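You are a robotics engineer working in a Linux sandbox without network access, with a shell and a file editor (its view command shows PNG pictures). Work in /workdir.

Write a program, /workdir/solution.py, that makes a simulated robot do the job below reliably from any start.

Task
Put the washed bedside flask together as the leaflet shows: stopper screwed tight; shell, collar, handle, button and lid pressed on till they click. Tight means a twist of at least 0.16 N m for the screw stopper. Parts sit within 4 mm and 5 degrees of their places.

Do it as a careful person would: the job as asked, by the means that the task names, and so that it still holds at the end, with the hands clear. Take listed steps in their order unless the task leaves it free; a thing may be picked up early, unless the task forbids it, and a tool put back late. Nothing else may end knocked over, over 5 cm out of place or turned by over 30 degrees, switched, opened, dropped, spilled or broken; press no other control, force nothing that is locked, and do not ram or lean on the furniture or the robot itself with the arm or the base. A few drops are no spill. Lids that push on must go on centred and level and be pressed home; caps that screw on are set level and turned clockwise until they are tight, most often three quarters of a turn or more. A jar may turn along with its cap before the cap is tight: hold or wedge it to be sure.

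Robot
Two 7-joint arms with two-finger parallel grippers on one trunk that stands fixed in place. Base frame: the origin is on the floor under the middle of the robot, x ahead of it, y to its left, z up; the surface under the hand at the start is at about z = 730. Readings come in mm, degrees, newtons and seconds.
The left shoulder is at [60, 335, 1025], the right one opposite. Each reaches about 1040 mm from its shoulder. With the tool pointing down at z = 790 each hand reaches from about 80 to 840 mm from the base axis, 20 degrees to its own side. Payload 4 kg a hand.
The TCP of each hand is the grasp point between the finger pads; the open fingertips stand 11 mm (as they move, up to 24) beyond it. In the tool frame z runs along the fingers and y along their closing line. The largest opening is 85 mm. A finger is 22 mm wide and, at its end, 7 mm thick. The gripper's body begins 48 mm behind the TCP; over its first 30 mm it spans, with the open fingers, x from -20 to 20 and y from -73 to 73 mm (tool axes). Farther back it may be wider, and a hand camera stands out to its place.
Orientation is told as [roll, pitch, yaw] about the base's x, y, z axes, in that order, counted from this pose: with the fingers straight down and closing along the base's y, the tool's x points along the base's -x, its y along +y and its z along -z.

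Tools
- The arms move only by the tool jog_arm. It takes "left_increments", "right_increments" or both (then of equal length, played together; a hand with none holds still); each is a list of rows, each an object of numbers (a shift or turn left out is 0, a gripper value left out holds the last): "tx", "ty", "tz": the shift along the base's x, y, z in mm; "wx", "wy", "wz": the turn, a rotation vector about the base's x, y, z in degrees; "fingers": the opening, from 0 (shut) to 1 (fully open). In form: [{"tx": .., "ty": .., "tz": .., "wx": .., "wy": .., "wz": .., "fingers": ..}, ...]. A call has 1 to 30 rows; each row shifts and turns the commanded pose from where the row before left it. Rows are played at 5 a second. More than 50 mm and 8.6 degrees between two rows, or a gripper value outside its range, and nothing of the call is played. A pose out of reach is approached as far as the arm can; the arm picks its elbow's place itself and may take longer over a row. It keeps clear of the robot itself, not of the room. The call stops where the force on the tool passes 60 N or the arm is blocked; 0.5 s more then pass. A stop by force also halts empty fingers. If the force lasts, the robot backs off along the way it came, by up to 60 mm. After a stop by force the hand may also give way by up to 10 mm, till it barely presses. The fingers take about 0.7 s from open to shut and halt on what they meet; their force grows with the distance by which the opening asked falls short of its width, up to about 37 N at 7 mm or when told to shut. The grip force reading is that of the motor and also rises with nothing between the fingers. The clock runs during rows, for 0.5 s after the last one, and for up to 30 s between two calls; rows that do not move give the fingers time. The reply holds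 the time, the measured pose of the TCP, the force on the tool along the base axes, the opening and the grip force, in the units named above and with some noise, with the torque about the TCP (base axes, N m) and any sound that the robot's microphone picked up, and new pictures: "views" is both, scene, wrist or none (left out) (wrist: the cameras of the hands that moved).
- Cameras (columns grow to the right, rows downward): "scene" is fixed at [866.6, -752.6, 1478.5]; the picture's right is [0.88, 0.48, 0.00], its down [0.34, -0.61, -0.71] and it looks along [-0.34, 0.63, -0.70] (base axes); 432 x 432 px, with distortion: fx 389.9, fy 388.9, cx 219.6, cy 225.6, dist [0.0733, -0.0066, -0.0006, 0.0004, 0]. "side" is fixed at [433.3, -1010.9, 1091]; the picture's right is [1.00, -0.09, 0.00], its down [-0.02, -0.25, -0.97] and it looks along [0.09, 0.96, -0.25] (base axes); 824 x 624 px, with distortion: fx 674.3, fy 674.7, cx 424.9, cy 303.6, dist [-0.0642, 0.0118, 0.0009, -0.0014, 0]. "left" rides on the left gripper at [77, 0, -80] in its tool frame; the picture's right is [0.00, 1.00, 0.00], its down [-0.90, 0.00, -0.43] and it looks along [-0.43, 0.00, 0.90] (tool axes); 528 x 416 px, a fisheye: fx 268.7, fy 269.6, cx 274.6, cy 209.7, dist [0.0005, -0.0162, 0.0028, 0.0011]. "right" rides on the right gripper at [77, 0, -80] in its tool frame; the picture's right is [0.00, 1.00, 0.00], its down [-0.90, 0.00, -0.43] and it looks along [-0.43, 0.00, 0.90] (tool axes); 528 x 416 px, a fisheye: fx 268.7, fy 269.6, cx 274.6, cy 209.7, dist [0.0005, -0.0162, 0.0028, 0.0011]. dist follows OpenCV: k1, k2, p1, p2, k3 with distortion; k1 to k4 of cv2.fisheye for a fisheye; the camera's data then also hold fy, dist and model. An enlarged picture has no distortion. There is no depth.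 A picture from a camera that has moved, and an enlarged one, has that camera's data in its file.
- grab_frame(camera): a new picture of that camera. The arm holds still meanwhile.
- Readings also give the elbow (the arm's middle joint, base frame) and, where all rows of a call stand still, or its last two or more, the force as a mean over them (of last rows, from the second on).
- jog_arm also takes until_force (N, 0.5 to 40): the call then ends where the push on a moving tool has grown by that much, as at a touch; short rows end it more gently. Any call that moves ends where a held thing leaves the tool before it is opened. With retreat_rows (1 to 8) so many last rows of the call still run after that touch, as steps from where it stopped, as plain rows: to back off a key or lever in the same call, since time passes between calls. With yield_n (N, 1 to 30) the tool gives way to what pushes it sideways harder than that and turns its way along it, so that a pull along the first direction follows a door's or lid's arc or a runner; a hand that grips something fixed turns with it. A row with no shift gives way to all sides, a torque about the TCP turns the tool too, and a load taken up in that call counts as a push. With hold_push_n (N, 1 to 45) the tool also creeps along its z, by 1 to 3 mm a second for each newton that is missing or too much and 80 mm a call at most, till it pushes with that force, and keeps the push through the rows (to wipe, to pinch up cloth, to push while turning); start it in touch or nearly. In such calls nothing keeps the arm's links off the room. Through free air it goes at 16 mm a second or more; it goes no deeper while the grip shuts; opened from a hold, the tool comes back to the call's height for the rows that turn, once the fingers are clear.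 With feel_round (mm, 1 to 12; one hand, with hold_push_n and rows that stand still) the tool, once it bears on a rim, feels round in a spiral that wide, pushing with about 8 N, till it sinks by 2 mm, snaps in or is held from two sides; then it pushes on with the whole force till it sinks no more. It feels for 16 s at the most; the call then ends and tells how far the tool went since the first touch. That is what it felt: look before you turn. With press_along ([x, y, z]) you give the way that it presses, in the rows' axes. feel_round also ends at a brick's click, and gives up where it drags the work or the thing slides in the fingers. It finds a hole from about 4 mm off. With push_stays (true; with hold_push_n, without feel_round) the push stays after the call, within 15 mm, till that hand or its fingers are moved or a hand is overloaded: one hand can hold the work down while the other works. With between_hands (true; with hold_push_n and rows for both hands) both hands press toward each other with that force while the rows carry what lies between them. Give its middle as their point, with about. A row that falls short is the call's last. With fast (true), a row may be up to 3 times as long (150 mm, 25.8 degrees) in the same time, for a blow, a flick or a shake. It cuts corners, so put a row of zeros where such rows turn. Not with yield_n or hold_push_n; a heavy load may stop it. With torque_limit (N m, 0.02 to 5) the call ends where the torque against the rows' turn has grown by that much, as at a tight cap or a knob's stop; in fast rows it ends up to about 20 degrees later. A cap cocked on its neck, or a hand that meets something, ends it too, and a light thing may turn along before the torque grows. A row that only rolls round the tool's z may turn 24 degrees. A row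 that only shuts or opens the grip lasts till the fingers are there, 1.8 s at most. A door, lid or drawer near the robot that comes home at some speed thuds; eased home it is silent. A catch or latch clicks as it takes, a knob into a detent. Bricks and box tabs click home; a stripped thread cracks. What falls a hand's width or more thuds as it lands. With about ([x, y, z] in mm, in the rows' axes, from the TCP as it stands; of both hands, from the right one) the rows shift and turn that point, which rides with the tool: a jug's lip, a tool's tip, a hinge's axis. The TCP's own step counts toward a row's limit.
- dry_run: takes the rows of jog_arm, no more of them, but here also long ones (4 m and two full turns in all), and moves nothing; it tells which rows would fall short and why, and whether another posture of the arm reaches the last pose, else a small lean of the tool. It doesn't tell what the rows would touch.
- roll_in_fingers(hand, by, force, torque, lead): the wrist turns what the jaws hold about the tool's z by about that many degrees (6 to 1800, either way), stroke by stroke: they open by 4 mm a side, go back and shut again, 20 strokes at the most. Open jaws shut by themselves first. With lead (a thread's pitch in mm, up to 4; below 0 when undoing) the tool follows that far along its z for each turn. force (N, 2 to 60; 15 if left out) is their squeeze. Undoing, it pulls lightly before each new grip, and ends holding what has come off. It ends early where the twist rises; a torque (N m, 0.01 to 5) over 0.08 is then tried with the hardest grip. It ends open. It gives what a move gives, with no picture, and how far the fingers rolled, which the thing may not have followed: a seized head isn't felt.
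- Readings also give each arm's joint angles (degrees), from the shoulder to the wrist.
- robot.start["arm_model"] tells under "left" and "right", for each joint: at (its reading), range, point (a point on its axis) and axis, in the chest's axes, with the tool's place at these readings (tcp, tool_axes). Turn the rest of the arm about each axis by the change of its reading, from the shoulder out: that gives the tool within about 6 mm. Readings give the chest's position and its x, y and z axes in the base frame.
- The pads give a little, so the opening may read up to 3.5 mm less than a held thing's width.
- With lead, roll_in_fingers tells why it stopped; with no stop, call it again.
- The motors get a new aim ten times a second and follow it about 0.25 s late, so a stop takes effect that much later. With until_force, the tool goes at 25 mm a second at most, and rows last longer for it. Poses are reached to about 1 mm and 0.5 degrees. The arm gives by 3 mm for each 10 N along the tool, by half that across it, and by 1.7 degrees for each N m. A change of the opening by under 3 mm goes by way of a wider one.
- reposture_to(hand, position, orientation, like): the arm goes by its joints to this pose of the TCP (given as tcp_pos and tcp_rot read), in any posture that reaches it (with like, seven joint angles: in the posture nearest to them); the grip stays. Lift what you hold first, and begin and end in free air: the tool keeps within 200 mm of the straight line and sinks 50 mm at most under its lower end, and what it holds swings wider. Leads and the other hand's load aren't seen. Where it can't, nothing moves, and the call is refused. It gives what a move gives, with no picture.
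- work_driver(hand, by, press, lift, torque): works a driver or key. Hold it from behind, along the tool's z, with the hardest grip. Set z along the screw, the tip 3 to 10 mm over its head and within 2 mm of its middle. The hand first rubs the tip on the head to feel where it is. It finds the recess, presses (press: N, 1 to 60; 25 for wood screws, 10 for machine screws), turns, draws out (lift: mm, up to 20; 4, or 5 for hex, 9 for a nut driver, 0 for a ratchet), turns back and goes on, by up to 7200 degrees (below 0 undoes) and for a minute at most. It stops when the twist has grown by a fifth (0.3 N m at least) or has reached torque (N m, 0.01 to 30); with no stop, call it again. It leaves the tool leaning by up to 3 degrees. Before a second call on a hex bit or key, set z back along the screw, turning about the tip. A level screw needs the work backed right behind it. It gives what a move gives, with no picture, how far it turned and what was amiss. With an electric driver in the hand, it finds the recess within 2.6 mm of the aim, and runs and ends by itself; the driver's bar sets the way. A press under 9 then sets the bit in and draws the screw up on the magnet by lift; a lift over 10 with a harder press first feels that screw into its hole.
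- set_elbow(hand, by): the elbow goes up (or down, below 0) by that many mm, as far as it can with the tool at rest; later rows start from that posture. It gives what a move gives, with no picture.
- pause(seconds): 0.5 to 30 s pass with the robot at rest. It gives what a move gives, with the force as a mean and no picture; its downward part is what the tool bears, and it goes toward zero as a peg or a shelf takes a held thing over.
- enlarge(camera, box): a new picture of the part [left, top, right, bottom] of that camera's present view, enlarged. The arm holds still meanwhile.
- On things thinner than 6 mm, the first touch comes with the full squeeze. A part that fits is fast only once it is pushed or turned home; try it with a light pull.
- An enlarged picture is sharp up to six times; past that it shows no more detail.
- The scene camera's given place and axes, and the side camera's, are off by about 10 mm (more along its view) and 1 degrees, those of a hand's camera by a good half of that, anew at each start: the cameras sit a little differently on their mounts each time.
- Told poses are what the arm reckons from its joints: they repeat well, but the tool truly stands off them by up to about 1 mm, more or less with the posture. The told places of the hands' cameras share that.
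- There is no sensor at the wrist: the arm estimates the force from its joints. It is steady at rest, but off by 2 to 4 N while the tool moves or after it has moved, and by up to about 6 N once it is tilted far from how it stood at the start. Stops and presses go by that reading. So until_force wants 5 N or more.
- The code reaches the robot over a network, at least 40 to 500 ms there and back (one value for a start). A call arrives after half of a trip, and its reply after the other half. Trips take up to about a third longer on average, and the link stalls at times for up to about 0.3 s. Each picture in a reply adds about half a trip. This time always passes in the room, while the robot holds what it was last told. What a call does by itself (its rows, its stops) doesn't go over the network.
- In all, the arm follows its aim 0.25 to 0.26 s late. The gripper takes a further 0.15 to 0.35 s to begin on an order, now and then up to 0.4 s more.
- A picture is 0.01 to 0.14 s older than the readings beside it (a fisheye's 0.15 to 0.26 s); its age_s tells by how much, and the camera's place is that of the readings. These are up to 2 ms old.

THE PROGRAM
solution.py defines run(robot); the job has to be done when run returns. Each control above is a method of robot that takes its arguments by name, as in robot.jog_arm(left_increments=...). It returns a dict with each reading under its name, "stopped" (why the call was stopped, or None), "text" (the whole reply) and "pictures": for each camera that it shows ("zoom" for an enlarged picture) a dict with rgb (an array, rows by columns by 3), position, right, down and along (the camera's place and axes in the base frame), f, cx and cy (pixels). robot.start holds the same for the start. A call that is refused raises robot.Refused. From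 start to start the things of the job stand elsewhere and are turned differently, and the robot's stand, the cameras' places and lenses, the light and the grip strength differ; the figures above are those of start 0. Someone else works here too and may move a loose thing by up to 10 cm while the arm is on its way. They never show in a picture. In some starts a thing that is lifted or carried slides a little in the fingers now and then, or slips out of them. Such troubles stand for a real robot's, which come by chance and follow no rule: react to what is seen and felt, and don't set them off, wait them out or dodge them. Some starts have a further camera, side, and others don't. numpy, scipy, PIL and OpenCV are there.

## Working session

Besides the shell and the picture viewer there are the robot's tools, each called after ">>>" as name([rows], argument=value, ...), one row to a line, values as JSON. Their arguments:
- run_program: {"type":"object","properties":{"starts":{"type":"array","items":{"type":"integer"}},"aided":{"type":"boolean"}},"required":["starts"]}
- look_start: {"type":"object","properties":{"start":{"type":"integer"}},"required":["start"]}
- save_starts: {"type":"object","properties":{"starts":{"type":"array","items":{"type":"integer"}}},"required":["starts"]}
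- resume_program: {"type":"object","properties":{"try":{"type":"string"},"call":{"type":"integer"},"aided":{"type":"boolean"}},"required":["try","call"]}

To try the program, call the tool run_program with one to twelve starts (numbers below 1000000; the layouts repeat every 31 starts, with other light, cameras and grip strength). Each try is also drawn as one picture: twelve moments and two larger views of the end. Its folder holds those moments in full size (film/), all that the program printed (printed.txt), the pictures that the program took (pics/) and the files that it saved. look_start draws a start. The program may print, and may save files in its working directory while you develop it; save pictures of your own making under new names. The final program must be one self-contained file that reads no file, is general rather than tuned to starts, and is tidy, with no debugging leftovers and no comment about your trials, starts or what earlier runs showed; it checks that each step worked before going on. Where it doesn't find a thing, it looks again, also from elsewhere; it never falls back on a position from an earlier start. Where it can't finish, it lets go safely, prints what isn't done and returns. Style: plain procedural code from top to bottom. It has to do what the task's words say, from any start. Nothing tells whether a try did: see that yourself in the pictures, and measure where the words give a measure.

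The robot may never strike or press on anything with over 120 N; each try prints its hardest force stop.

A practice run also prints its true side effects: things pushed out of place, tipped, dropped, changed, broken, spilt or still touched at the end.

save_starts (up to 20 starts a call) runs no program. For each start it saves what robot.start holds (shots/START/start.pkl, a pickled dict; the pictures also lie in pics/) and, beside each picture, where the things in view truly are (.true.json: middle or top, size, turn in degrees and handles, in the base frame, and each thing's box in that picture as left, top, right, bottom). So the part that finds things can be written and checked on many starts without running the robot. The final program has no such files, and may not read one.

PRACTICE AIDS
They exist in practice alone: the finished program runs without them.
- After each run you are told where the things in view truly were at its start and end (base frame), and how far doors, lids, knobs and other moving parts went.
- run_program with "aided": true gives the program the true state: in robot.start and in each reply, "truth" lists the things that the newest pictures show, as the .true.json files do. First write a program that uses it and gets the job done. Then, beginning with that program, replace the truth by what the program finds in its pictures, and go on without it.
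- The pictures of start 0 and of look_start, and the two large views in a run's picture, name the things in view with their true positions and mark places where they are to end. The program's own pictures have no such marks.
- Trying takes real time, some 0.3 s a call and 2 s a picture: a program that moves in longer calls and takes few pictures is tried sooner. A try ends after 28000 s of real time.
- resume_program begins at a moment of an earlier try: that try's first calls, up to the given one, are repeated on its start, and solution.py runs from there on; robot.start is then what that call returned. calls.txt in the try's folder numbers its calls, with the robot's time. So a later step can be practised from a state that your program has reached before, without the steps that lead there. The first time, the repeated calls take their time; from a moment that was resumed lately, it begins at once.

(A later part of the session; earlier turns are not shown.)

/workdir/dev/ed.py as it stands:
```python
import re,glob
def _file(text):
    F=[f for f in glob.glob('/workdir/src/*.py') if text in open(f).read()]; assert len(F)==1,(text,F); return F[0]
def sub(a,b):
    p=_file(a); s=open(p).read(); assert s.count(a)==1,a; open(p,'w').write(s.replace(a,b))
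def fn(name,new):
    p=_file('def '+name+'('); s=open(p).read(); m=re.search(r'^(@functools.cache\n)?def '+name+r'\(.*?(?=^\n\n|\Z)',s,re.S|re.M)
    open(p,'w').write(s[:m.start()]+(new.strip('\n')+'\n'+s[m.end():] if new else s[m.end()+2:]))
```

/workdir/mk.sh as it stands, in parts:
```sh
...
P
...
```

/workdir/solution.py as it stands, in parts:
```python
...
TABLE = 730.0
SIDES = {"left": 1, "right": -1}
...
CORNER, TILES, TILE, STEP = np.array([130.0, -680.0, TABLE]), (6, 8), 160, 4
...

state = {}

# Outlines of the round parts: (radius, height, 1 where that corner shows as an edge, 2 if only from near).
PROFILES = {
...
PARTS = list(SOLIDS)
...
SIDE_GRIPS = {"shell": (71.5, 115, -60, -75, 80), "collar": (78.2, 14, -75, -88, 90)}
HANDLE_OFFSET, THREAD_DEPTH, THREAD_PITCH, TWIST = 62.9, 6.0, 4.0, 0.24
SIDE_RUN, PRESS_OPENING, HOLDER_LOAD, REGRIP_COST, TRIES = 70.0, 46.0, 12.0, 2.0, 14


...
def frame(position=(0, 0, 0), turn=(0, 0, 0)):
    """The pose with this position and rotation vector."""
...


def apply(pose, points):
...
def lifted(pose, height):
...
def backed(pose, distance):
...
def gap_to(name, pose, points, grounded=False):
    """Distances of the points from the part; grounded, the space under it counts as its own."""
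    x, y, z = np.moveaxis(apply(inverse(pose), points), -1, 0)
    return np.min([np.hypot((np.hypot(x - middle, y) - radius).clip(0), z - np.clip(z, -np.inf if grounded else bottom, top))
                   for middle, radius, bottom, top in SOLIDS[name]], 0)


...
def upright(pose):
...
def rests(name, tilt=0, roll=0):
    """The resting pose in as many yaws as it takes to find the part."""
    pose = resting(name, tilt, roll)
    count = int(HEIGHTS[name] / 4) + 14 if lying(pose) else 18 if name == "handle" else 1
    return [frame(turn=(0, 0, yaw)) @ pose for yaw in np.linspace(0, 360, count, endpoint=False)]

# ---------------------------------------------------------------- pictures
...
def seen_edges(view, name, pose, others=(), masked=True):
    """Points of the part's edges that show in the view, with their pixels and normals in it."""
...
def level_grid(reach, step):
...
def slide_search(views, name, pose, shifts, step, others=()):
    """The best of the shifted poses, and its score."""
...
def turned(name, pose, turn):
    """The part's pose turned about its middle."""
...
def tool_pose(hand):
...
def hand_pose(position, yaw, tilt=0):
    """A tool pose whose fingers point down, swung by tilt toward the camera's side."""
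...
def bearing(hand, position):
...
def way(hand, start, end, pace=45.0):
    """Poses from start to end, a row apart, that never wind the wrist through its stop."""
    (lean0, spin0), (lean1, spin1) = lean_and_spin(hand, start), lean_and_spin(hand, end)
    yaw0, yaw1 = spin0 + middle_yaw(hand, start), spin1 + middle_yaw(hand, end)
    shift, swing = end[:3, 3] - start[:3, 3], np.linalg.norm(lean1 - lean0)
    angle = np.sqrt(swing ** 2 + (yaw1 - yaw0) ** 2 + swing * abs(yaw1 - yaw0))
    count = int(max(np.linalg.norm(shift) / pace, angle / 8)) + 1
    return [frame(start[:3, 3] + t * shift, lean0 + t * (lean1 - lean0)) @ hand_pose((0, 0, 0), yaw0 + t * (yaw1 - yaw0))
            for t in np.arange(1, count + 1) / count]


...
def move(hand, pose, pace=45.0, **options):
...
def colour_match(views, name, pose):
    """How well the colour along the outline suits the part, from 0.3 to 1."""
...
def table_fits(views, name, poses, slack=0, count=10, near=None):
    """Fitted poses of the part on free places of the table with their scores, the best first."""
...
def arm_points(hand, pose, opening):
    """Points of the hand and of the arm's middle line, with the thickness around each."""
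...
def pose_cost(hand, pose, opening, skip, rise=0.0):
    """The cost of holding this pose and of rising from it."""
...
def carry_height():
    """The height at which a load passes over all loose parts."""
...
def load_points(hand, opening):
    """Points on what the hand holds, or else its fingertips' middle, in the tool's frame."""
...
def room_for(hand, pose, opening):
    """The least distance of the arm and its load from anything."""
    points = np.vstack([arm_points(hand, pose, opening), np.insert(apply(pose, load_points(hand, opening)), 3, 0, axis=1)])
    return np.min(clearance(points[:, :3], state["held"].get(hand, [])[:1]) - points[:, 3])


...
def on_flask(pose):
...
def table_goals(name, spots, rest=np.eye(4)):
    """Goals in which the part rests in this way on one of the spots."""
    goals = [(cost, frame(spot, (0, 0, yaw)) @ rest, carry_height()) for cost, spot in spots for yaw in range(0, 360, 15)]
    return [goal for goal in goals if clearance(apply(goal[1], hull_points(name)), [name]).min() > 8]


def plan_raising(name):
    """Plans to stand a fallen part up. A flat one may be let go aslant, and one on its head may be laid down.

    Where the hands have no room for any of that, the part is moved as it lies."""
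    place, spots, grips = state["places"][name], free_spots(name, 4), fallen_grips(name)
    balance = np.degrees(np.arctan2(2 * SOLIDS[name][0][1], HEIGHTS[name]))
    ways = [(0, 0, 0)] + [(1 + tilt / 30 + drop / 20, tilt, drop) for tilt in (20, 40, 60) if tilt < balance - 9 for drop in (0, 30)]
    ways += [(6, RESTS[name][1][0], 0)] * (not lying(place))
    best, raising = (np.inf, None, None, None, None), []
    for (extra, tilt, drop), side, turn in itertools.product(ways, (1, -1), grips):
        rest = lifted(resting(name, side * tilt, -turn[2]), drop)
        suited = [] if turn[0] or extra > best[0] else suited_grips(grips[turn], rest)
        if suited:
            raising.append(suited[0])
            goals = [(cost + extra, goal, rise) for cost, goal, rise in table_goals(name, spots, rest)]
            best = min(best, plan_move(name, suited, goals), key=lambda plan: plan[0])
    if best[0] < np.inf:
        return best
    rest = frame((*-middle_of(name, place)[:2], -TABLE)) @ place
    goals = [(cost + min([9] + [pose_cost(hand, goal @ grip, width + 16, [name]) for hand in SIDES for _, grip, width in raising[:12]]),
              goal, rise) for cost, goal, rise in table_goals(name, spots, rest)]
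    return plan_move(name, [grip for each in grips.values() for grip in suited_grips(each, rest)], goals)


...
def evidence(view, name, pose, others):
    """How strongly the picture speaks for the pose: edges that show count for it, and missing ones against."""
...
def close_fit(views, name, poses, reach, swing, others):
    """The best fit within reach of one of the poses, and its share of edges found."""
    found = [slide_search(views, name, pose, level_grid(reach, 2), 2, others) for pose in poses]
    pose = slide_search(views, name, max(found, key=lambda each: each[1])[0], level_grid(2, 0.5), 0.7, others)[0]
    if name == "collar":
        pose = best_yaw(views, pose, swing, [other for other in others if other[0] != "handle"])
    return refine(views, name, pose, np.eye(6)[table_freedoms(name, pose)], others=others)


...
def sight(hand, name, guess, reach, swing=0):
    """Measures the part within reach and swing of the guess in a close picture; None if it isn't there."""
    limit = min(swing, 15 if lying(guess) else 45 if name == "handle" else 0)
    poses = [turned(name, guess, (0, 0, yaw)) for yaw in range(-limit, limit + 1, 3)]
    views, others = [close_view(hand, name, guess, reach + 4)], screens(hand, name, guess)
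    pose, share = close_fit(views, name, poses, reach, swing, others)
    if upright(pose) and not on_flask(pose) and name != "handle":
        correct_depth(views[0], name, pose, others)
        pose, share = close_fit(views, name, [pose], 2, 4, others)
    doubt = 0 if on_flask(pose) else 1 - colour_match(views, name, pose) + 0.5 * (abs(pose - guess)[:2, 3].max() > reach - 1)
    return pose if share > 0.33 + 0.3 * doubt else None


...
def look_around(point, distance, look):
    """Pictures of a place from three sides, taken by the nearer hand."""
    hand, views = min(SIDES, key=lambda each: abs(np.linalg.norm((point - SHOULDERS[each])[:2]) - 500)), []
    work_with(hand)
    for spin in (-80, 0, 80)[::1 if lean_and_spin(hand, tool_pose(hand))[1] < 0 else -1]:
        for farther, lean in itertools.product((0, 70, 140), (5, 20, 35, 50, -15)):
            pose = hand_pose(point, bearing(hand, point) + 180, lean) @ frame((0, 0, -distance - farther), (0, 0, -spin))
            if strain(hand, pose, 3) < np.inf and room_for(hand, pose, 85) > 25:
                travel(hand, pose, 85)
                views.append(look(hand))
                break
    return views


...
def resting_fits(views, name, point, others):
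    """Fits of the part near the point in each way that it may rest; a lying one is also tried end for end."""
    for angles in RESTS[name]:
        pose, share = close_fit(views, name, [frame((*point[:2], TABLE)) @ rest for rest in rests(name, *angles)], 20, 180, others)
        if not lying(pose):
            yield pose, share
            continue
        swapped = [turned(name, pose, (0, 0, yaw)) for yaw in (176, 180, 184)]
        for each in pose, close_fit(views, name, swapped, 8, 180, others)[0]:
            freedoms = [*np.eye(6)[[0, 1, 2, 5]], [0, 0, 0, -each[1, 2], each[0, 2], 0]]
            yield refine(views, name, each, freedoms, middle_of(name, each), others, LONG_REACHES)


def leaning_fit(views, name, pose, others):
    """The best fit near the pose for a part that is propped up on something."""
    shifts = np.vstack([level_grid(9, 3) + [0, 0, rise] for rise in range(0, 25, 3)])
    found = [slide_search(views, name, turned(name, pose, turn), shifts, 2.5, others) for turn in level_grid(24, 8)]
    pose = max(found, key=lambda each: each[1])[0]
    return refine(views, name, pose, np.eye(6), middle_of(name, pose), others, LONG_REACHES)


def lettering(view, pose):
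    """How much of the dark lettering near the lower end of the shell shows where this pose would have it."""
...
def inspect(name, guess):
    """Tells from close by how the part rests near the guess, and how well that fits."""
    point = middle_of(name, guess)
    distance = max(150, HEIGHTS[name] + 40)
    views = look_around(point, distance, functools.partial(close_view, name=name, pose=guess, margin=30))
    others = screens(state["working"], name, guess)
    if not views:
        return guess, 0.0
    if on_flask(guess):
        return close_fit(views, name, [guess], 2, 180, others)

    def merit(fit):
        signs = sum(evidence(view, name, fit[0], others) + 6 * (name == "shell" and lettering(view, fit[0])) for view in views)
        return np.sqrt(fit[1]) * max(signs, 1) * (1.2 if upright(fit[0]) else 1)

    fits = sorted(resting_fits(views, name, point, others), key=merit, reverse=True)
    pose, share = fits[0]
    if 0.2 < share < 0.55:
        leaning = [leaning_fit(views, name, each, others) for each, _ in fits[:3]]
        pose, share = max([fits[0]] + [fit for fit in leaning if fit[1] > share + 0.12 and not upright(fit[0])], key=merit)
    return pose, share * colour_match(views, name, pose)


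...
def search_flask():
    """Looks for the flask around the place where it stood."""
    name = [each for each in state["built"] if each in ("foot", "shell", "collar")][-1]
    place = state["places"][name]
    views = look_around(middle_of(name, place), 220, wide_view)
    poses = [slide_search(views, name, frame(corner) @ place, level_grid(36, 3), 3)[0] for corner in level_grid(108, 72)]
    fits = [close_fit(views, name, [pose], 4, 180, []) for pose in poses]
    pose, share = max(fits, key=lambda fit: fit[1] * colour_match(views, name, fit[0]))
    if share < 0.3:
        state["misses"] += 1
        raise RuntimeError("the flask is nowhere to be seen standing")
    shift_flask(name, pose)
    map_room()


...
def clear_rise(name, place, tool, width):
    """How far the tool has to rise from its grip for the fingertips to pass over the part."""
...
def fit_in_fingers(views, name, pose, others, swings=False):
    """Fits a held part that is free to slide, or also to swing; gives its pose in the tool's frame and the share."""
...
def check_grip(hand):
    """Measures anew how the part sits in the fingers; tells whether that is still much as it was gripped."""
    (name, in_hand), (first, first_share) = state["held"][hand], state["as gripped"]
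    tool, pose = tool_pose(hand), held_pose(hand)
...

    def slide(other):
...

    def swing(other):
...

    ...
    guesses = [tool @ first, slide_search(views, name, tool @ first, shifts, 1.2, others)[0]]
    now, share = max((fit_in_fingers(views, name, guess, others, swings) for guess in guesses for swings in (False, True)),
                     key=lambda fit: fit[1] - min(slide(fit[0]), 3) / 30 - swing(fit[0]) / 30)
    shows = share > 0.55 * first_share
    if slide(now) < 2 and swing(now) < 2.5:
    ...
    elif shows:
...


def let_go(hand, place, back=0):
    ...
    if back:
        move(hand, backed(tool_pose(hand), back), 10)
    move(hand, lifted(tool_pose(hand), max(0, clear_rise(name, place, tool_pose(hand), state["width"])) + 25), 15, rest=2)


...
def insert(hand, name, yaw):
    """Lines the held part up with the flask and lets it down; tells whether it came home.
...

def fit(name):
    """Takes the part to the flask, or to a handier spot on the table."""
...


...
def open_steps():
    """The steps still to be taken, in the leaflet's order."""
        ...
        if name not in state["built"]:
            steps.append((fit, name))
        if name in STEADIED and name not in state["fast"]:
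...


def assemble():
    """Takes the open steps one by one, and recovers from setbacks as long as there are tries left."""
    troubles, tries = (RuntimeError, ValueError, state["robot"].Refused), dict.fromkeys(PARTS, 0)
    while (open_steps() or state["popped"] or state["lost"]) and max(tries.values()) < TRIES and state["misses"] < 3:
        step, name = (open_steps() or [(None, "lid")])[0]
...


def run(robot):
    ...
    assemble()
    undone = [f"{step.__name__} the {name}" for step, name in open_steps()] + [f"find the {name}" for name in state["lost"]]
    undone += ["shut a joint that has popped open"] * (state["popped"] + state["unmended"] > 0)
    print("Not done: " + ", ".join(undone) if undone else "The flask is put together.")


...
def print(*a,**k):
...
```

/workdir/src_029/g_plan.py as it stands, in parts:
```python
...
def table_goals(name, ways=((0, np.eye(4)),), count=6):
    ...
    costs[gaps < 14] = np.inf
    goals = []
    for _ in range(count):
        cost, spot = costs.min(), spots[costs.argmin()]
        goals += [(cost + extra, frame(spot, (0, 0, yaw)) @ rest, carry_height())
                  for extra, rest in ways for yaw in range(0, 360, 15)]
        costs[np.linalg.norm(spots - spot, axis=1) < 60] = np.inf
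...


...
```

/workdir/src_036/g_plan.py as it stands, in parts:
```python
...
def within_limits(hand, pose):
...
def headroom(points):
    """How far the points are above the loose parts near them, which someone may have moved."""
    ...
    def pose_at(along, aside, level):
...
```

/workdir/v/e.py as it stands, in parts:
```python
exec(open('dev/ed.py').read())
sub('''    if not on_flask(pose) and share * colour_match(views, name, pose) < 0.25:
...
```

```bash
cd /workdir && sed -n 75,200p src/d_vision.py; cat src/f_survey.py
```

```text
    size = cv2.magnitude(a, b)
    floor = 6 * np.median(size[::4, ::4][free[::4, ::4] > 0.9]) + 1e-4
    weight = free / (size + floor + 0.7 * cv2.GaussianBlur(size, (0, 0), 2 * blur))
    return cv2.merge([a * weight, b * weight])


def view_field(view, blur):
    blur = 2 ** (round(2 * np.log2(np.clip(blur, 0.8, 8))) / 2)
    if blur not in view["fields"]:
        view["fields"][blur] = edge_field(view["log"], blur, view["free"])
    return view["fields"][blur]


def pixels_per_mm(view, point):
    return view["lens"]["f"] / np.linalg.norm(point - view["told"][:3, 3])


def seen_edges(view, name, pose, others=(), masked=True):
    """Points of the part's edges that show in the view, with their pixels and normals in it."""
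    eye, scale = camera_pose(view)[:3, 3], pixels_per_mm(view, pose[:3, 3])
    rows = outline(name, apply(inverse(pose), eye), scale > 1.5)
    points = apply(pose, rows[:, :3])
    pixels = project(view, points)
    along = project(view, apply(pose, rows[:, :3] + 0.1 * rows[:, 3:])) - pixels
    keep = np.linalg.norm(along, axis=1) > 0.025 * scale
    if masked:
        keep &= sample(view["free"], pixels) > 0.9
    for other, place in others:
        keep &= ~hidden(other, apply(inverse(place), points), apply(inverse(place), eye))
    return points[keep], pixels[keep], unit(along[keep]) @ [[0, 1], [-1, 0]]


def doubled(normals):
    return np.column_stack([normals[:, 0] ** 2 - normals[:, 1] ** 2, 2 * normals[:, 0] * normals[:, 1]])


def find_edges(view, pixels, normals, reach):
    """Offsets along the normals to the likeliest edge within about reach pixels, and their weights."""
    blurs = [1.0] if view["lens"].get("model") == "fisheye" else [1.0, 2.0]
    steps = np.arange(-np.ceil(2 * reach) - 3, np.ceil(2 * reach) + 3.1, 0.5)
    line = pixels[:, None] + steps[:, None] * normals[:, None]
    across = normals[:, None] @ [[0, 1], [-1, 0]]
    values = sum(sample(view["log"], line + k * across) for k in range(-2 * len(blurs), 2 * len(blurs) + 1))
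    slope = np.linalg.norm(ndimage.gaussian_filter1d(values, 1.6, axis=1, order=1), axis=2)
    agree = np.max([(sample(view_field(view, blur), line[:, 1:-1]) * doubled(normals)[:, None]).sum(2)
                    for blur in blurs], 0).clip(0)
    before, middle, after = slope[:, :-2], slope[:, 1:-1], slope[:, 2:]
    merit = (middle > before) * (middle >= after) * agree * middle ** 0.3 * np.exp(-0.5 * (steps[1:-1] / reach) ** 2)
    best = np.arange(len(pixels)), merit.argmax(1)
    fine = 0.25 * (after - before)[best] / np.maximum((2 * middle - before - after)[best], 1e-9)
    return steps[1:-1][best[1]] + fine.clip(-0.5, 0.5), agree[best] * (merit[best] > 0)


def level_grid(reach, step):
    ticks = np.arange(-reach, reach + step / 2, step)
    return np.array(list(itertools.product(ticks, ticks, [0.0])))


def edge_match(view, name, pose, shifts, step, others=(), most=150):
    """For each shift of the pose: how well the part's edges match the view, and their share in sight."""
    points, pixels, normals = seen_edges(view, name, pose, others, masked=False)
    if len(points) < 8:
        return np.zeros((2, len(shifts)))
    chosen = np.unique(np.linspace(0, len(points) - 1, most).astype(int))
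    points, middle = points[chosen], points.mean(0)
    centres = project(view, middle + shifts)
    spokes = [project(view, points + axis) - project(view, middle + axis) for axis in np.eye(4, 3)]
    slopes = np.stack([spoke - spokes[3] for spoke in spokes[:3]], 1).astype(np.float32)
    grid = shifts.astype(np.float32) @ slopes + centres.astype(np.float32) + spokes[3][:, None].astype(np.float32)
    field = sample(view_field(view, 0.6 * step * pixels_per_mm(view, middle)), grid)
    match = (field @ doubled(normals[chosen])[:, :, None].astype(np.float32)).mean(0)[:, 0]
    return np.stack([match, sample(view["free"], grid[::4]).mean(0)])


def slide_search(views, name, pose, shifts, step, others=()):
    """The best of the shifted poses, and its score."""
    match, in_sight = sum(edge_match(view, name, pose, shifts, step, others) for view in views)
    score = match / (in_sight + 0.3)
    return frame(shifts[score.argmax()]) @ pose, score.max()


def moved(pose, twist, centre):
    """The pose shifted by twist[:3] and turned about the centre by twist[3:]."""
    return frame(centre + twist[:3], twist[3:]) @ frame(-centre) @ pose


def turned(name, pose, turn):
    """The part's pose turned about its middle."""
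    return moved(pose, np.array([0, 0, 0, *turn]), middle_of(name, pose))


def solve_robustly(jacobian, offsets, weights, spread, prior):
    step = np.zeros(jacobian.shape[1])
    for _ in range(4):
        weight = weights / (1 + ((offsets - jacobian @ step) / spread) ** 2) ** 2
        step = np.linalg.solve(jacobian.T @ (jacobian * weight[:, None]) + np.diag(prior),
                               jacobian.T @ (weight * offsets))
    return step


def refine(views, name, pose, freedoms, centre=None, others=(), reaches=(1.5, 1.0, 0.6, 0.4, 0.4)):
    """Fits the pose to the edges along the given twists; also gives the share of edges found."""
    freedoms, share = np.array(freedoms, float), 0.0
    centre = pose[:3, 3].copy() if centre is None else centre
    for reach in reaches:
        rows = []
        for view in views:
            points, pixels, normals = seen_edges(view, name, pose, others)
            if len(points) < 8:
                continue
            scale = pixels_per_mm(view, points.mean(0))
            window = max(reach * scale, 1.0)
            offsets, weights = find_edges(view, pixels, normals, window)
            columns = [10 * ((project(view, apply(moved(np.eye(4), 0.1 * twist, centre), points)) - pixels)
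                             * normals).sum(1) for twist in freedoms]
            rows.append(np.column_stack([*np.divide(columns, window), offsets / window, weights]))
        if not rows:
            return pose, 0.0
        rows = np.vstack(rows)
        step = solve_robustly(rows[:, :-2], rows[:, -2], rows[:, -1], 1.2, np.full(len(freedoms), 0.1))
        pose = moved(pose, step @ freedoms, centre)
        share = np.sum((np.abs(rows[:, -2] - rows[:, :-2] @ step) < 0.9) & (rows[:, -1] > 0.25)) / (len(rows) + 10)
    return pose, share


# ---------------------------------------------------------------- finding things on the table

def table_match(view, name, rest):
    """Maps of edge match and share in sight over the table, for a part that rests in this way."""
    tile = level_grid((TILE - STEP) / 2, STEP)
    size = TILE // STEP
    maps = np.zeros((2, TILES[0] * size, TILES[1] * size), np.float32)
    light = view["log"].mean(2) * view["free"]
    dimmest = np.percentile(light, 90) - 0.8
    for i, j in np.ndindex(*TILES):
        pose = frame(CORNER + [(i + 0.5) * TILE, (j + 0.5) * TILE, 0]) @ rest
        if np.mean(sample(light, project(view, pose[:3, 3] + tile[::17])) > dimmest) > 0.03:
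            maps[:, i * size:(i + 1) * size, j * size:(j + 1) * size] = edge_match(
                view, name, pose, tile, STEP, most=60).reshape(2, size, size)
    return maps


def likely_places(views, name, rest, slack=0, count=4):
    """The best matching poses on the table; slack is how far the views may disagree."""
    match, in_sight = sum(ndimage.maximum_filter(table_match(view, name, rest), 2 * (slack // STEP) + 1, axes=(1, 2))
                          for view in views)
    score = ndimage.gaussian_filter(match / (in_sight + 1.0), 0.4)
    peaks = np.argwhere((score == ndimage.maximum_filter(score, 11)) & (score > 0))
    peaks = peaks[np.argsort(-score[tuple(peaks.T)])[:count]]
    return [(score[i, j], frame(CORNER + [(i + 0.5) * STEP, (j + 0.5) * STEP, 0]) @ rest) for i, j in peaks]


def adjust_mounts(sightings, places, reach, search=0):
    """One step of fitting the cameras' mounts and the parts' places together.

    A sighting is a view and a part's name, or a view and the finger pads. With search, each part is
    first looked for that far around its place."""
    columns = {key: 6 * index for index, key in enumerate([*SIDES, *places])}
    rows = []
    for view, name in sightings:
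        pose = found = places.get(name, view["tool"])
        if search and name in places:
            found, score = slide_search([view], name, pose, level_grid(search, 2), 2)
            if score < 0.12:
                continue
        points, pixels, normals = seen_edges(view, name, found)
        if len(points) < 8:
            continue
        scale = pixels_per_mm(view, points.mean(0))
        offsets, weights = find_edges(view, pixels, normals, max(min(reach, 1.5) * scale, 1.0))
        points += pose[:3, 3] - found[:3, 3]
        expected = project(view, points)
        jacobian = np.zeros((len(points), 6 * len(columns)))
        for index, twist in enumerate(0.1 * np.eye(6)):
            camera = camera_pose(view) @ frame(twist[:3], twist[3:])
            jacobian[:, columns[view["hand"]] + index] = ((project(view, points, camera) - expected) * normals).sum(1)
            if name in places and index in table_freedoms(name, pose):
                shifted = project(view, apply(moved(np.eye(4), twist, pose[:3, 3]), points))
                jacobian[:, columns[name] + index] = ((shifted - expected) * normals).sum(1)
        offsets += ((pixels - expected) * normals).sum(1)
        window = max(reach * scale, 0.7)
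        rows.append(np.column_stack([10 * jacobian / window, offsets / window, weights]))
    rows = np.vstack(rows)
    step = solve_robustly(rows[:, :-2], rows[:, -2], rows[:, -1], 1.2, np.full(6 * len(columns), 0.02 / reach ** 2))
    for key, first in columns.items():
        twist = step[first:first + 6]
        if key in SIDES:
            state["mount"][key] = state["mount"][key] @ frame(twist[:3], twist[3:])
        else:
            places[key] = moved(places[key], twist, places[key][:3, 3])


def table_freedoms(name, pose):
    return [0, 1, 5] if name in BOXES or lying(pose) else [0, 1]


def unmasked(view):
    return {**view, "free": np.ones_like(view["free"]), "fields": {}}


def centre_on_fingers(views):
    """Shifts the camera's mount so that it sees its own open fingers where they are."""
    hand, ticks = views[0]["hand"], np.arange(-21, 21.1, 1.4)
    shifts = np.array(list(itertools.product(ticks, repeat=3)))
    match = sum(edge_match(unmasked(view), "fingers", view["tool"], shifts @ camera_pose(view)[:3, :3].T, 1.4)[0]
                for view in views)
    state["mount"][hand] = state["mount"][hand] @ frame(-shifts[match.argmax()])


def table_colour(views):
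    colours = np.vstack([view["log"][::4, ::4][view["free"][::4, ::4] > 0] for view in views])
    light = colours.mean(1)
    return np.median(colours[light > np.percentile(light, 75)], 0)


def colour_match(views, name, pose):
    """How well the colour along the outline suits the part, from 0.3 to 1."""
    edges = [(view, seen_edges(view, name, pose)[1]) for view in views]
    colours = [sample(view["log"], pixels) - state["white"][view["hand"]] for view, pixels in edges]
    red, green, blue = np.vstack([np.zeros(3), *colours]).mean(0)
    shades = np.outer(np.linspace(0.5, 1.8, 27), TINTS.get(name, (0.01, -0.01)))
    miss = np.linalg.norm(shades - [red - green, blue - green], axis=1).min()
    return 0.3 + 0.7 * np.exp(-(max(0, miss - 0.04) / 0.06) ** 2)


def unoccupied(name, pose, places):
    return all(gap_to(other, place, middle_of(name, pose)) > 5 for other, place in places.items() if other != name)


def table_fits(views, name, poses, slack=0, count=10, near=None):
    """Fitted poses of the part on free places of the table with their scores, the best first."""
    peaks = [(score, pose) for rest in poses if views for score, pose in likely_places(views, name, rest, slack, 20)
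             if near is None or np.linalg.norm(middle_of(name, pose) - near) < 260]
    fits = []
    for _, pose in sorted(peaks, key=lambda peak: -peak[0]):
        repeats = sum(np.linalg.norm((middle_of(name, pose) - middle_of(name, other))[:2]) < 25 for other, _ in fits)
        if len(fits) == count or repeats > 1 or not unoccupied(name, pose, state["places"]):
            continue
        if name == "collar":
            rolls = [pose @ frame(turn=(0, 0, yaw)) for yaw in range(0, 360, 8)]
            pose = max((slide_search(views, name, roll, level_grid(2, 2), 3) for roll in rolls), key=lambda each: each[1])[0]
        pose, share = refine(views, name, pose, np.eye(6)[table_freedoms(name, pose)], reaches=(3, 2, 1.5, 1))
        in_sight = sum(edge_match(view, name, pose, np.zeros((1, 3)), STEP)[1, 0] for view in views)
        in_reach = min(np.linalg.norm((pose[:3, 3] - shoulder)[:2]) for shoulder in SHOULDERS.values()) < 940
        trust = in_sight / (in_sight + len(views) / 8) * (1 if in_reach else 0.5)
        fits.append((pose, share * trust * colour_match(views, name, pose)))
    return sorted(fits, key=lambda fit: -fit[1])


def find_parts(views):
    """Calibrates the hand cameras on the plainest parts, then finds the others."""
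    fingers = [(unmasked(view), "fingers") for view in views if view["opening"] > 84]
    places = {name: table_fits(views, name, rests(name), STEP, 1)[0][0] for name in ("foot", "shell", "collar", "strainer")}
    for reach, search in ((5, 8), (2, 4), (1.2, 0)):
        adjust_mounts([*itertools.product(views, places), *fingers], places, reach, search)
    fits = [(score, name, pose) for name in PARTS
            for pose, score in table_fits(views, name, rests(name), count=3 if name in places else 10)]
    places = {}
    for score, name, pose in sorted(fits, key=lambda fit: -fit[0]):
        if score > 0.17 and name not in places and unoccupied(name, pose, places):
            places[name] = pose
    for reach in (1.5, 1.0, 0.7, 0.5):
        adjust_mounts([*itertools.product(views, places), *fingers], places, reach)
    return places


def agreed_edges(views):
    """Points in the room at which several views see the same edge, with the weight of each."""
    ground = np.dstack([*np.indices(np.multiply(TILES, TILE // STEP)) * STEP, np.zeros(np.multiply(TILES, TILE // STEP))])
    images = [cv2.GaussianBlur(view["log"], (0, 0), 0.8) for view in views]
    found = []
    for height in range(0, 310, 6):
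        points = ground + CORNER + [0, 0, height]
        total, power, count = 0, 0, 0
        for view, image in zip(views, images):
            pixels = project(view, points)
            free, level = cv2.erode(sample(view["free"], pixels), np.ones((5, 5))), sample(image, pixels)
            slope = np.dstack([cv2.Sobel(level, -1, 1, 0), cv2.Sobel(level, -1, 0, 1)])
            size = np.einsum("ijk,ijk->ij", slope, slope)
            total = total + slope * (free / np.sqrt(size + 0.3))[..., None]
            power, count = power + free * size / (size + 0.3), count + free
        pairs = cv2.blur(np.einsum("ijk,ijk->ij", total, total) - power, (3, 3))
        agreed = (pairs > 0.55 * count * (count - 1) + 1.2) & (cv2.erode(count, np.ones((3, 3))) > 2.5)
        found.append(np.column_stack([points[agreed], pairs[agreed] / count[agreed] ** 1.6]))
    return np.vstack(found)


def find_obstacles(views, places):
    """A map of how high other things than the parts stand on the table."""
    edges = agreed_edges(views)
    points, weights = edges[:, :3], edges[:, 3]
    votes = np.zeros(len(points))
    for view in views:
        pixels = project(view, points)
        seen = ndimage.map_coordinates(view["free"], pixels.T[::-1], order=0) > 0
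        cells = tuple(pixels[seen].round().astype(int).T[::-1])
        best = np.zeros(view["free"].shape)
        np.maximum.at(best, cells, weights[seen])
        votes[seen] += np.where(weights[seen] > 0.92 * ndimage.maximum_filter(best, 3)[cells], 1, -1.5)
    keep = (votes > 0) & (points[:, 2] > TABLE + 10) & (points[:, 0] > 240)
    for name, pose in places.items():
        keep &= gap_to(name, pose, points) > np.where(points[:, 2] > TABLE + 25, 16, 35)
    heights = np.zeros(np.multiply(TILES, TILE // STEP))
    np.maximum.at(heights, tuple(((points[keep] - CORNER)[:, :2] // STEP).astype(int).T), points[keep, 2] - TABLE)
    clusters = ndimage.label(ndimage.binary_dilation(heights, iterations=2))[0]
    return heights * (np.bincount(clusters.ravel(), heights.ravel() > 0) >= 14)[clusters]


def map_room():
    """Maps the distance from all but the parts. What lies far from them counts as blocked."""
    cells = np.dstack(np.indices(state["heights"].shape)) * STEP + CORNER[:2]
    for name, pose in state["places"].items():
        middle = middle_of(name, pose)
        state["heights"][gap_to(name, pose, np.insert(cells, 2, middle[2], axis=2)) < 12] = 0
        state["known"].append(middle[:2])
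    inside = cv2.fillConvexPoly(np.zeros(cells.shape[:2], np.uint8),
                                cv2.convexHull(np.int32((state["known"] - CORNER[:2])[:, ::-1] / STEP)), 1)
    unknown = STEP * ndimage.distance_transform_edt(1 - inside) > 160
    tops = np.where(unknown, 1000, ndimage.grey_closing(state["heights"], 5))
    levels = np.arange(0, 400, STEP, dtype=np.float32)
    beside = [STEP * cv2.distanceTransform(np.uint8(tops <= level), cv2.DIST_L2, cv2.DIST_MASK_PRECISE) for level in levels]
    state["room"] = np.empty((*tops.shape, len(levels)), np.float16)
    for index, height in enumerate(levels):
        squares = (gap ** 2 + (height - level) ** 2 for gap, level in zip(beside, levels[:index + 1]))
        state["room"][..., index] = np.sqrt(functools.reduce(np.minimum, squares, 1e6)) - STEP
```

```bash
cd /workdir && sh mk.sh final && python - <<'E'
import ast,re,collections
s=open('solution.py').read(); t=ast.parse(s)
names=collections.Counter(n.id for n in ast.walk(t) if isinstance(n,ast.Name) and isinstance(n.ctx,ast.Load))
for n in t.body:
    if isinstance(n,ast.FunctionDef) and not names[n.name]: print('unused fn',n.name)
    if isinstance(n,ast.Assign):
        for x in ast.walk(n.targets[0]):
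            if isinstance(x,ast.Name) and not names[x.id]: print('unused const',x.id)
    if isinstance(n,(ast.Import,ast.ImportFrom)):
        for a in n.names:
            if not names[a.asname or a.name]: print('unused import',a.name)
for f in ast.walk(t):
    if isinstance(f,ast.FunctionDef):
        L={n.id for n in ast.walk(f) if isinstance(n,ast.Name) and isinstance(n.ctx,ast.Load)}
        S={n.id for n in ast.walk(f) if isinstance(n,ast.Name) and isinstance(n.ctx,ast.Store)}|{a.arg for a in f.args.args}
        if S-L-{'_'}: print(f.name,S-L-{'_'})
print(collections.Counter(re.findall(r'state\["([\w ]+)"\]',s)))
L=s.splitlines(); print(len(L),[(i+1,len(l)) for i,l in enumerate(L) if len(l)>120])
E
```

```text
unused fn run
edge_match {'pixels'}
Counter({'places': 51, 'held': 16, 'lost': 14, 'built': 13, 'sounds': 9, 'popped': 8, 'mount': 7, 'fast': 5, 'clicks': 4, 'heights': 4, 'known': 4, 'room': 4, 'table': 4, 'width': 4, 'robot': 3, 'working': 3, 'misses': 3, 'readings': 2, 'aim': 2, 'white': 2, 'shunned': 2, 'shifted': 2, 'first view': 2, 'as gripped': 2, 'unmended': 2})
1901 [(255, 125), (547, 121), (700, 125), (712, 124), (728, 122), (780, 124), (902, 123), (938, 125), (944, 124), (1158, 122), (1168, 133), (1181, 136), (1350, 125), (1373, 121), (1404, 131), (1444, 127), (1451, 123), (1505, 121), (1583, 123), (1601, 122), (1899, 124)]
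```

```bash
cd /workdir && export OPENBLAS_NUM_THREADS=1 && cat > /tmp/e5.py <<'E'
exec(open('dev/ed.py').read())
sub('''    return np.min([np.hypot((np.hypot(x - middle, y) - radius).clip(0), z - np.clip(z, -np.inf if grounded else bottom, top))
''','''    return np.min([np.hypot((np.hypot(x - middle, y) - radius).clip(0),
                            z - np.clip(z, -np.inf if grounded else bottom, top))
''')
sub('''    points, pixels, normals = seen_edges(view, name, pose, others, masked=False)''','''    points, _, normals = seen_edges(view, name, pose, others, masked=False)''')
sub('''    return [frame(start[:3, 3] + t * shift, lean0 + t * (lean1 - lean0)) @ hand_pose((0, 0, 0), yaw0 + t * (yaw1 - yaw0))
            for t in np.arange(1, count + 1) / count]''','''    return [frame(start[:3, 3] + t * shift, lean0 + t * (lean1 - lean0))
            @ hand_pose((0, 0, 0), yaw0 + t * (yaw1 - yaw0)) for t in np.arange(1, count + 1) / count]''')
sub('''            pose = max((slide_search(views, name, roll, level_grid(2, 2), 3) for roll in rolls), key=lambda each: each[1])[0]
''','''            pose = best_of(slide_search(views, name, roll, level_grid(2, 2), 3) for roll in rolls)
''')
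sub('''def moved(pose, twist, centre):''','''def best_of(scored_poses):
    return max(scored_poses, key=lambda each: each[1])[0]


def moved(pose, twist, centre):''')
sub('''    found = [slide_search(views, name, pose, level_grid(reach, 2), 2, others) for pose in poses]
    pose = slide_search(views, name, max(found, key=lambda each: each[1])[0], level_grid(2, 0.5), 0.7, others)[0]
''','''    pose = best_of(slide_search(views, name, pose, level_grid(reach, 2), 2, others) for pose in poses)
    pose = slide_search(views, name, pose, level_grid(2, 0.5), 0.7, others)[0]
''')
sub('''    found = [slide_search(views, name, turned(name, pose, turn), shifts, 2.5, others) for turn in level_grid(24, 8)]
    pose = max(found, key=lambda each: each[1])[0]
''','''    pose = best_of(slide_search(views, name, turned(name, pose, turn), shifts, 2.5, others)
                   for turn in level_grid(24, 8))
''')
sub('''    places = {name: table_fits(views, name, rests(name), STEP, 1)[0][0] for name in ("foot", "shell", "collar", "strainer")}''',
'''    places = {name: table_fits(views, name, rests(name), STEP, 1)[0][0]
              for name in ("foot", "shell", "collar", "strainer")}''')
sub('''    beside = [STEP * cv2.distanceTransform(np.uint8(tops <= level), cv2.DIST_L2, cv2.DIST_MASK_PRECISE) for level in levels]''',
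'''    beside = [STEP * cv2.distanceTransform(np.uint8(tops <= level), cv2.DIST_L2, cv2.DIST_MASK_PRECISE)
              for level in levels]''')
sub('''    points = np.vstack([arm_points(hand, pose, opening), np.insert(apply(pose, load_points(hand, opening)), 3, 0, axis=1)])
''','''    load = np.insert(apply(pose, load_points(hand, opening)), 3, 0, axis=1)
    points = np.vstack([arm_points(hand, pose, opening), load])
''')
sub('''    ways = [(0, 0, 0)] + [(1 + tilt / 30 + drop / 20, tilt, drop) for tilt in (20, 40, 60) if tilt < balance - 9 for drop in (0, 30)]
''','''    ways = [(0, 0, 0)] + [(1 + tilt / 30 + drop / 20, tilt, drop)
                          for tilt in (20, 40, 60) if tilt < balance - 9 for drop in (0, 30)]
''')
sub('''    goals = [(cost + min([9] + [pose_cost(hand, goal @ grip, width + 16, [name]) for hand in SIDES for _, grip, width in raising[:12]]),
              goal, rise) for cost, goal, rise in table_goals(name, spots, rest)]
''','''    goals = []
    for cost, goal, rise in table_goals(name, spots, rest):
        onward = [pose_cost(hand, goal @ grip, width + 16, [name]) for hand in SIDES for _, grip, width in raising[:12]]
        goals.append((cost + min([9, *onward]), goal, rise))
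''')
sub('''    goals = [(cost, frame(spot, (0, 0, yaw)) @ rest, carry_height()) for cost, spot in spots for yaw in range(0, 360, 15)]
''','''    goals = [(cost, frame(spot, (0, 0, yaw)) @ rest, carry_height())
             for cost, spot in spots for yaw in range(0, 360, 15)]
''')
sub('''    doubt = 0 if on_flask(pose) else 1 - colour_match(views, name, pose) + 0.5 * (abs(pose - guess)[:2, 3].max() > reach - 1)
''','''    far_off = abs(pose - guess)[:2, 3].max() > reach - 1
    doubt = 0 if on_flask(pose) else 1 - colour_match(views, name, pose) + 0.5 * far_off
''')
sub('''            pose = hand_pose(point, bearing(hand, point) + 180, lean) @ frame((0, 0, -distance - farther), (0, 0, -spin))
''','''            pose = backed(hand_pose(point, bearing(hand, point) + 180, lean), distance + farther)
            pose = pose @ frame(turn=(0, 0, -spin))
''')
sub('''        pose, share = close_fit(views, name, [frame((*point[:2], TABLE)) @ rest for rest in rests(name, *angles)], 20, 180, others)
''','''        guesses = [frame((*point[:2], TABLE)) @ rest for rest in rests(name, *angles)]
        pose, share = close_fit(views, name, guesses, 20, 180, others)
''')
sub('''        signs = sum(evidence(view, name, fit[0], others) + 6 * (name == "shell" and lettering(view, fit[0])) for view in views)
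''','''        signs = sum(evidence(view, name, fit[0], others) for view in views)
        if name == "shell":
            signs += 6 * sum(lettering(view, fit[0]) for view in views)
''')
sub('''        pose, share = max([fits[0]] + [fit for fit in leaning if fit[1] > share + 0.12 and not upright(fit[0])], key=merit)
''','''        better = [fit for fit in leaning if fit[1] > share + 0.12 and not upright(fit[0])]
        pose, share = max([fits[0], *better], key=merit)
''')
sub('''    poses = [slide_search(views, name, frame(corner) @ place, level_grid(36, 3), 3)[0] for corner in level_grid(108, 72)]
''','''    poses = [slide_search(views, name, frame(shift) @ place, level_grid(36, 3), 3)[0] for shift in level_grid(108, 72)]
''')
sub('''    now, share = max((fit_in_fingers(views, name, guess, others, swings) for guess in guesses for swings in (False, True)),
                     key=lambda fit: fit[1] - min(slide(fit[0]), 3) / 30 - swing(fit[0]) / 30)
''','''    fits = [fit_in_fingers(views, name, guess, others, swings) for guess in guesses for swings in (False, True)]
    now, share = max(fits, key=lambda fit: fit[1] - min(slide(fit[0]), 3) / 30 - swing(fit[0]) / 30)
''')
sub('''    move(hand, lifted(tool_pose(hand), max(0, clear_rise(name, place, tool_pose(hand), state["width"])) + 25), 15, rest=2)
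''','''    rise = max(0, clear_rise(name, place, tool_pose(hand), state["width"]))
    move(hand, lifted(tool_pose(hand), rise + 25), 15, rest=2)
''')
sub('''    undone = [f"{step.__name__} the {name}" for step, name in open_steps()] + [f"find the {name}" for name in state["lost"]]
''','''    undone = [f"find the {name}" for name in state["lost"]]
    undone += [f"{step.__name__} the {name}" for step, name in open_steps()]
''')
sub('''    troubles, tries = (RuntimeError, ValueError, state["robot"].Refused), dict.fromkeys(PARTS, 0)
''','''    troubles, tries = (RuntimeError, ValueError, LookupError, state["robot"].Refused), dict.fromkeys(PARTS, 0)
''')
sub('''def fit(name):''','''def install(name):''')
sub('''steps.append((fit, name))''','''steps.append((install, name))''')
sub('''HANDLE_OFFSET, THREAD_DEPTH, THREAD_PITCH, TWIST = 62.9, 6.0, 4.0, 0.24
SIDE_RUN, PRESS_OPENING, HOLDER_LOAD, REGRIP_COST, TRIES = 70.0, 46.0, 12.0, 2.0, 14
''','''HANDLE_OFFSET = 62.9  # from the flask's axis to the handle's middle
THREAD_DEPTH, THREAD_PITCH = 6.0, 4.0
TWIST = 0.24  # N m that count as tight, with a margin for the error of the reading
SIDE_RUN = 70.0  # the straight run of the hand that holds the flask
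HOLDER_LOAD = 12.0  # newtons that this hand bears while the other presses
PRESS_OPENING = 46.0  # between the fingertips that press
REGRIP_COST = 2.0  # of putting a part down to grip it anew
TRIES = 14  # for each part
''')
sub('''
state = {}
''','''
# All that the program knows about the robot, the parts and the progress of the job.
state = {}
''')
sub('''    return [frame(turn=(0, 0, yaw)) @ pose for yaw in np.linspace(0, 360, count, endpoint=False)]
''','''    return [frame(turn=(0, 0, yaw)) @ pose for yaw in np.linspace(0, 360, count, endpoint=False)]
''')
E
python /tmp/e5.py; grep -n "\bfit\b" dev/tail.py dev/f10.py | head; for f in src/*.py; do head -4 $f | cat -A | cut -c1-60; done; sh mk.sh final; awk 'length>120{print FILENAME": "FNR}' solution.py
```

```text
dev/tail.py:69:@_wrap('fit')
"""Puts the bedside flask together with two arms and their h
$
Lengths are in mm and angles in degrees. Poses are 4 x 4 mat
frame lies in the middle of its underside, with z up.$
# Outlines of the round parts: (radius, height, 1 where that
PROFILES = {$
    "foot": [(0, 0, 0), (38.8, 0, 1), (38.9, 12, 1), (32.5, 
             (23.3, 23, 1), (21.6, 21, 0), (21.6, 11.5, 1), 
$
# ----------------------------------------------------------
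$
def frame(position=(0, 0, 0), turn=(0, 0, 0)):$
$
# ----------------------------------------------------------
$
def camera_pose(view):$
$
# ----------------------------------------------------------
$
def call(control, **arguments):$
$
# ----------------------------------------------------------
$
def table_match(view, name, rest):$
$
# ----------------------------------------------------------
$
def arm_posture(hand, pose):$
$
$
# ----------------------------------------------------------
$
$
$
def shift_flask(name, pose):$
    """Takes over a new measure of one fitted part for all o
solution.py: 741
solution.py: 953
solution.py: 959
```

```bash
cd /workdir && sed -i "s/@_wrap('fit')/@_wrap('install')/" dev/tail.py; sed -n '741p;953p;959p' solution.py; python - <<'E'
import re
s=open('/workdir/solution.py').read()
for m in re.finditer(r'(\n+)(# -{20,} .*|def \w+|@\w.*)',s):
    if len(m[1])!=3 and not s[:m.start()].splitlines()[-1].startswith(('#','@')): print(len(m[1]),m[2][-40:])
E
```

```text
    ground = np.dstack([*np.indices(np.multiply(TILES, TILE // STEP)) * STEP, np.zeros(np.multiply(TILES, TILE // STEP))])
        return along < len(line) and abs(aside) < 8 and 0 <= level < 22 and within_limits(hand, pose_at(along, aside, level))
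        crowding = (max(0, 25 - room) / 4) ** 2 + np.clip(6 - headroom(apply(pose, outside)) / 2, 0, 2.5 if burden else 100)
2 ------------------------------- pictures
2 ------------------------------- planning
```

```bash
cd /workdir && export OPENBLAS_NUM_THREADS=1 && cat > /tmp/e6.py <<'E'
exec(open('dev/ed.py').read())
sub('''    ground = np.dstack([*np.indices(np.multiply(TILES, TILE // STEP)) * STEP, np.zeros(np.multiply(TILES, TILE // STEP))])
''','''    shape = np.multiply(TILES, TILE // STEP)
    ground = np.dstack([*np.indices(shape) * STEP, np.zeros(shape)])
''')
sub('''        return along < len(line) and abs(aside) < 8 and 0 <= level < 22 and within_limits(hand, pose_at(along, aside, level))
''','''        in_grid = along < len(line) and abs(aside) < 8 and 0 <= level < 22
        return in_grid and within_limits(hand, pose_at(along, aside, level))
''')
sub('''        crowding = (max(0, 25 - room) / 4) ** 2 + np.clip(6 - headroom(apply(pose, outside)) / 2, 0, 2.5 if burden else 100)
''','''        crowding = (max(0, 25 - room) / 4) ** 2
        crowding += np.clip(6 - headroom(apply(pose, outside)) / 2, 0, 2.5 if burden else 100)
''')
E
python /tmp/e6.py; sed -i '1i\\' src/d_vision.py src/g_plan.py; sed -i '2a # ---------------------------------------------------------------- keeping track of the flask\n' src/i_job.py; head -6 src/i_job.py; sh mk.sh final; python -m py_compile solution.py; awk 'length>120' solution.py | wc -l; grep -n -i "trial\|debug\|start [0-9]\|earlier\|run 0" solution.py; timeout 300 python dev/mock.py 0 3; python dev/q42.py 5 6 strainer handle shell 2>&1 | tail -4 | cut -c1-200
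```

```text
# ---------------------------------------------------------------- keeping track of the flask

def shift_flask(name, pose):
    """Takes over a new measure of one fitted part for all of them."""
0
3 40s stay0.3/0.1 sea:r0,2.5 [l-105,0.0] [r125,0.1] [r125,0.1]
stra 180 85:9 20:5 F:0 | hand 90 0:3 F:2 | shel 90 0:4 F:0 | stra 85 20:3 F:0 | hand 180 90:10 0:4 F:2 | shel 90 0:6 F:0 | 
```

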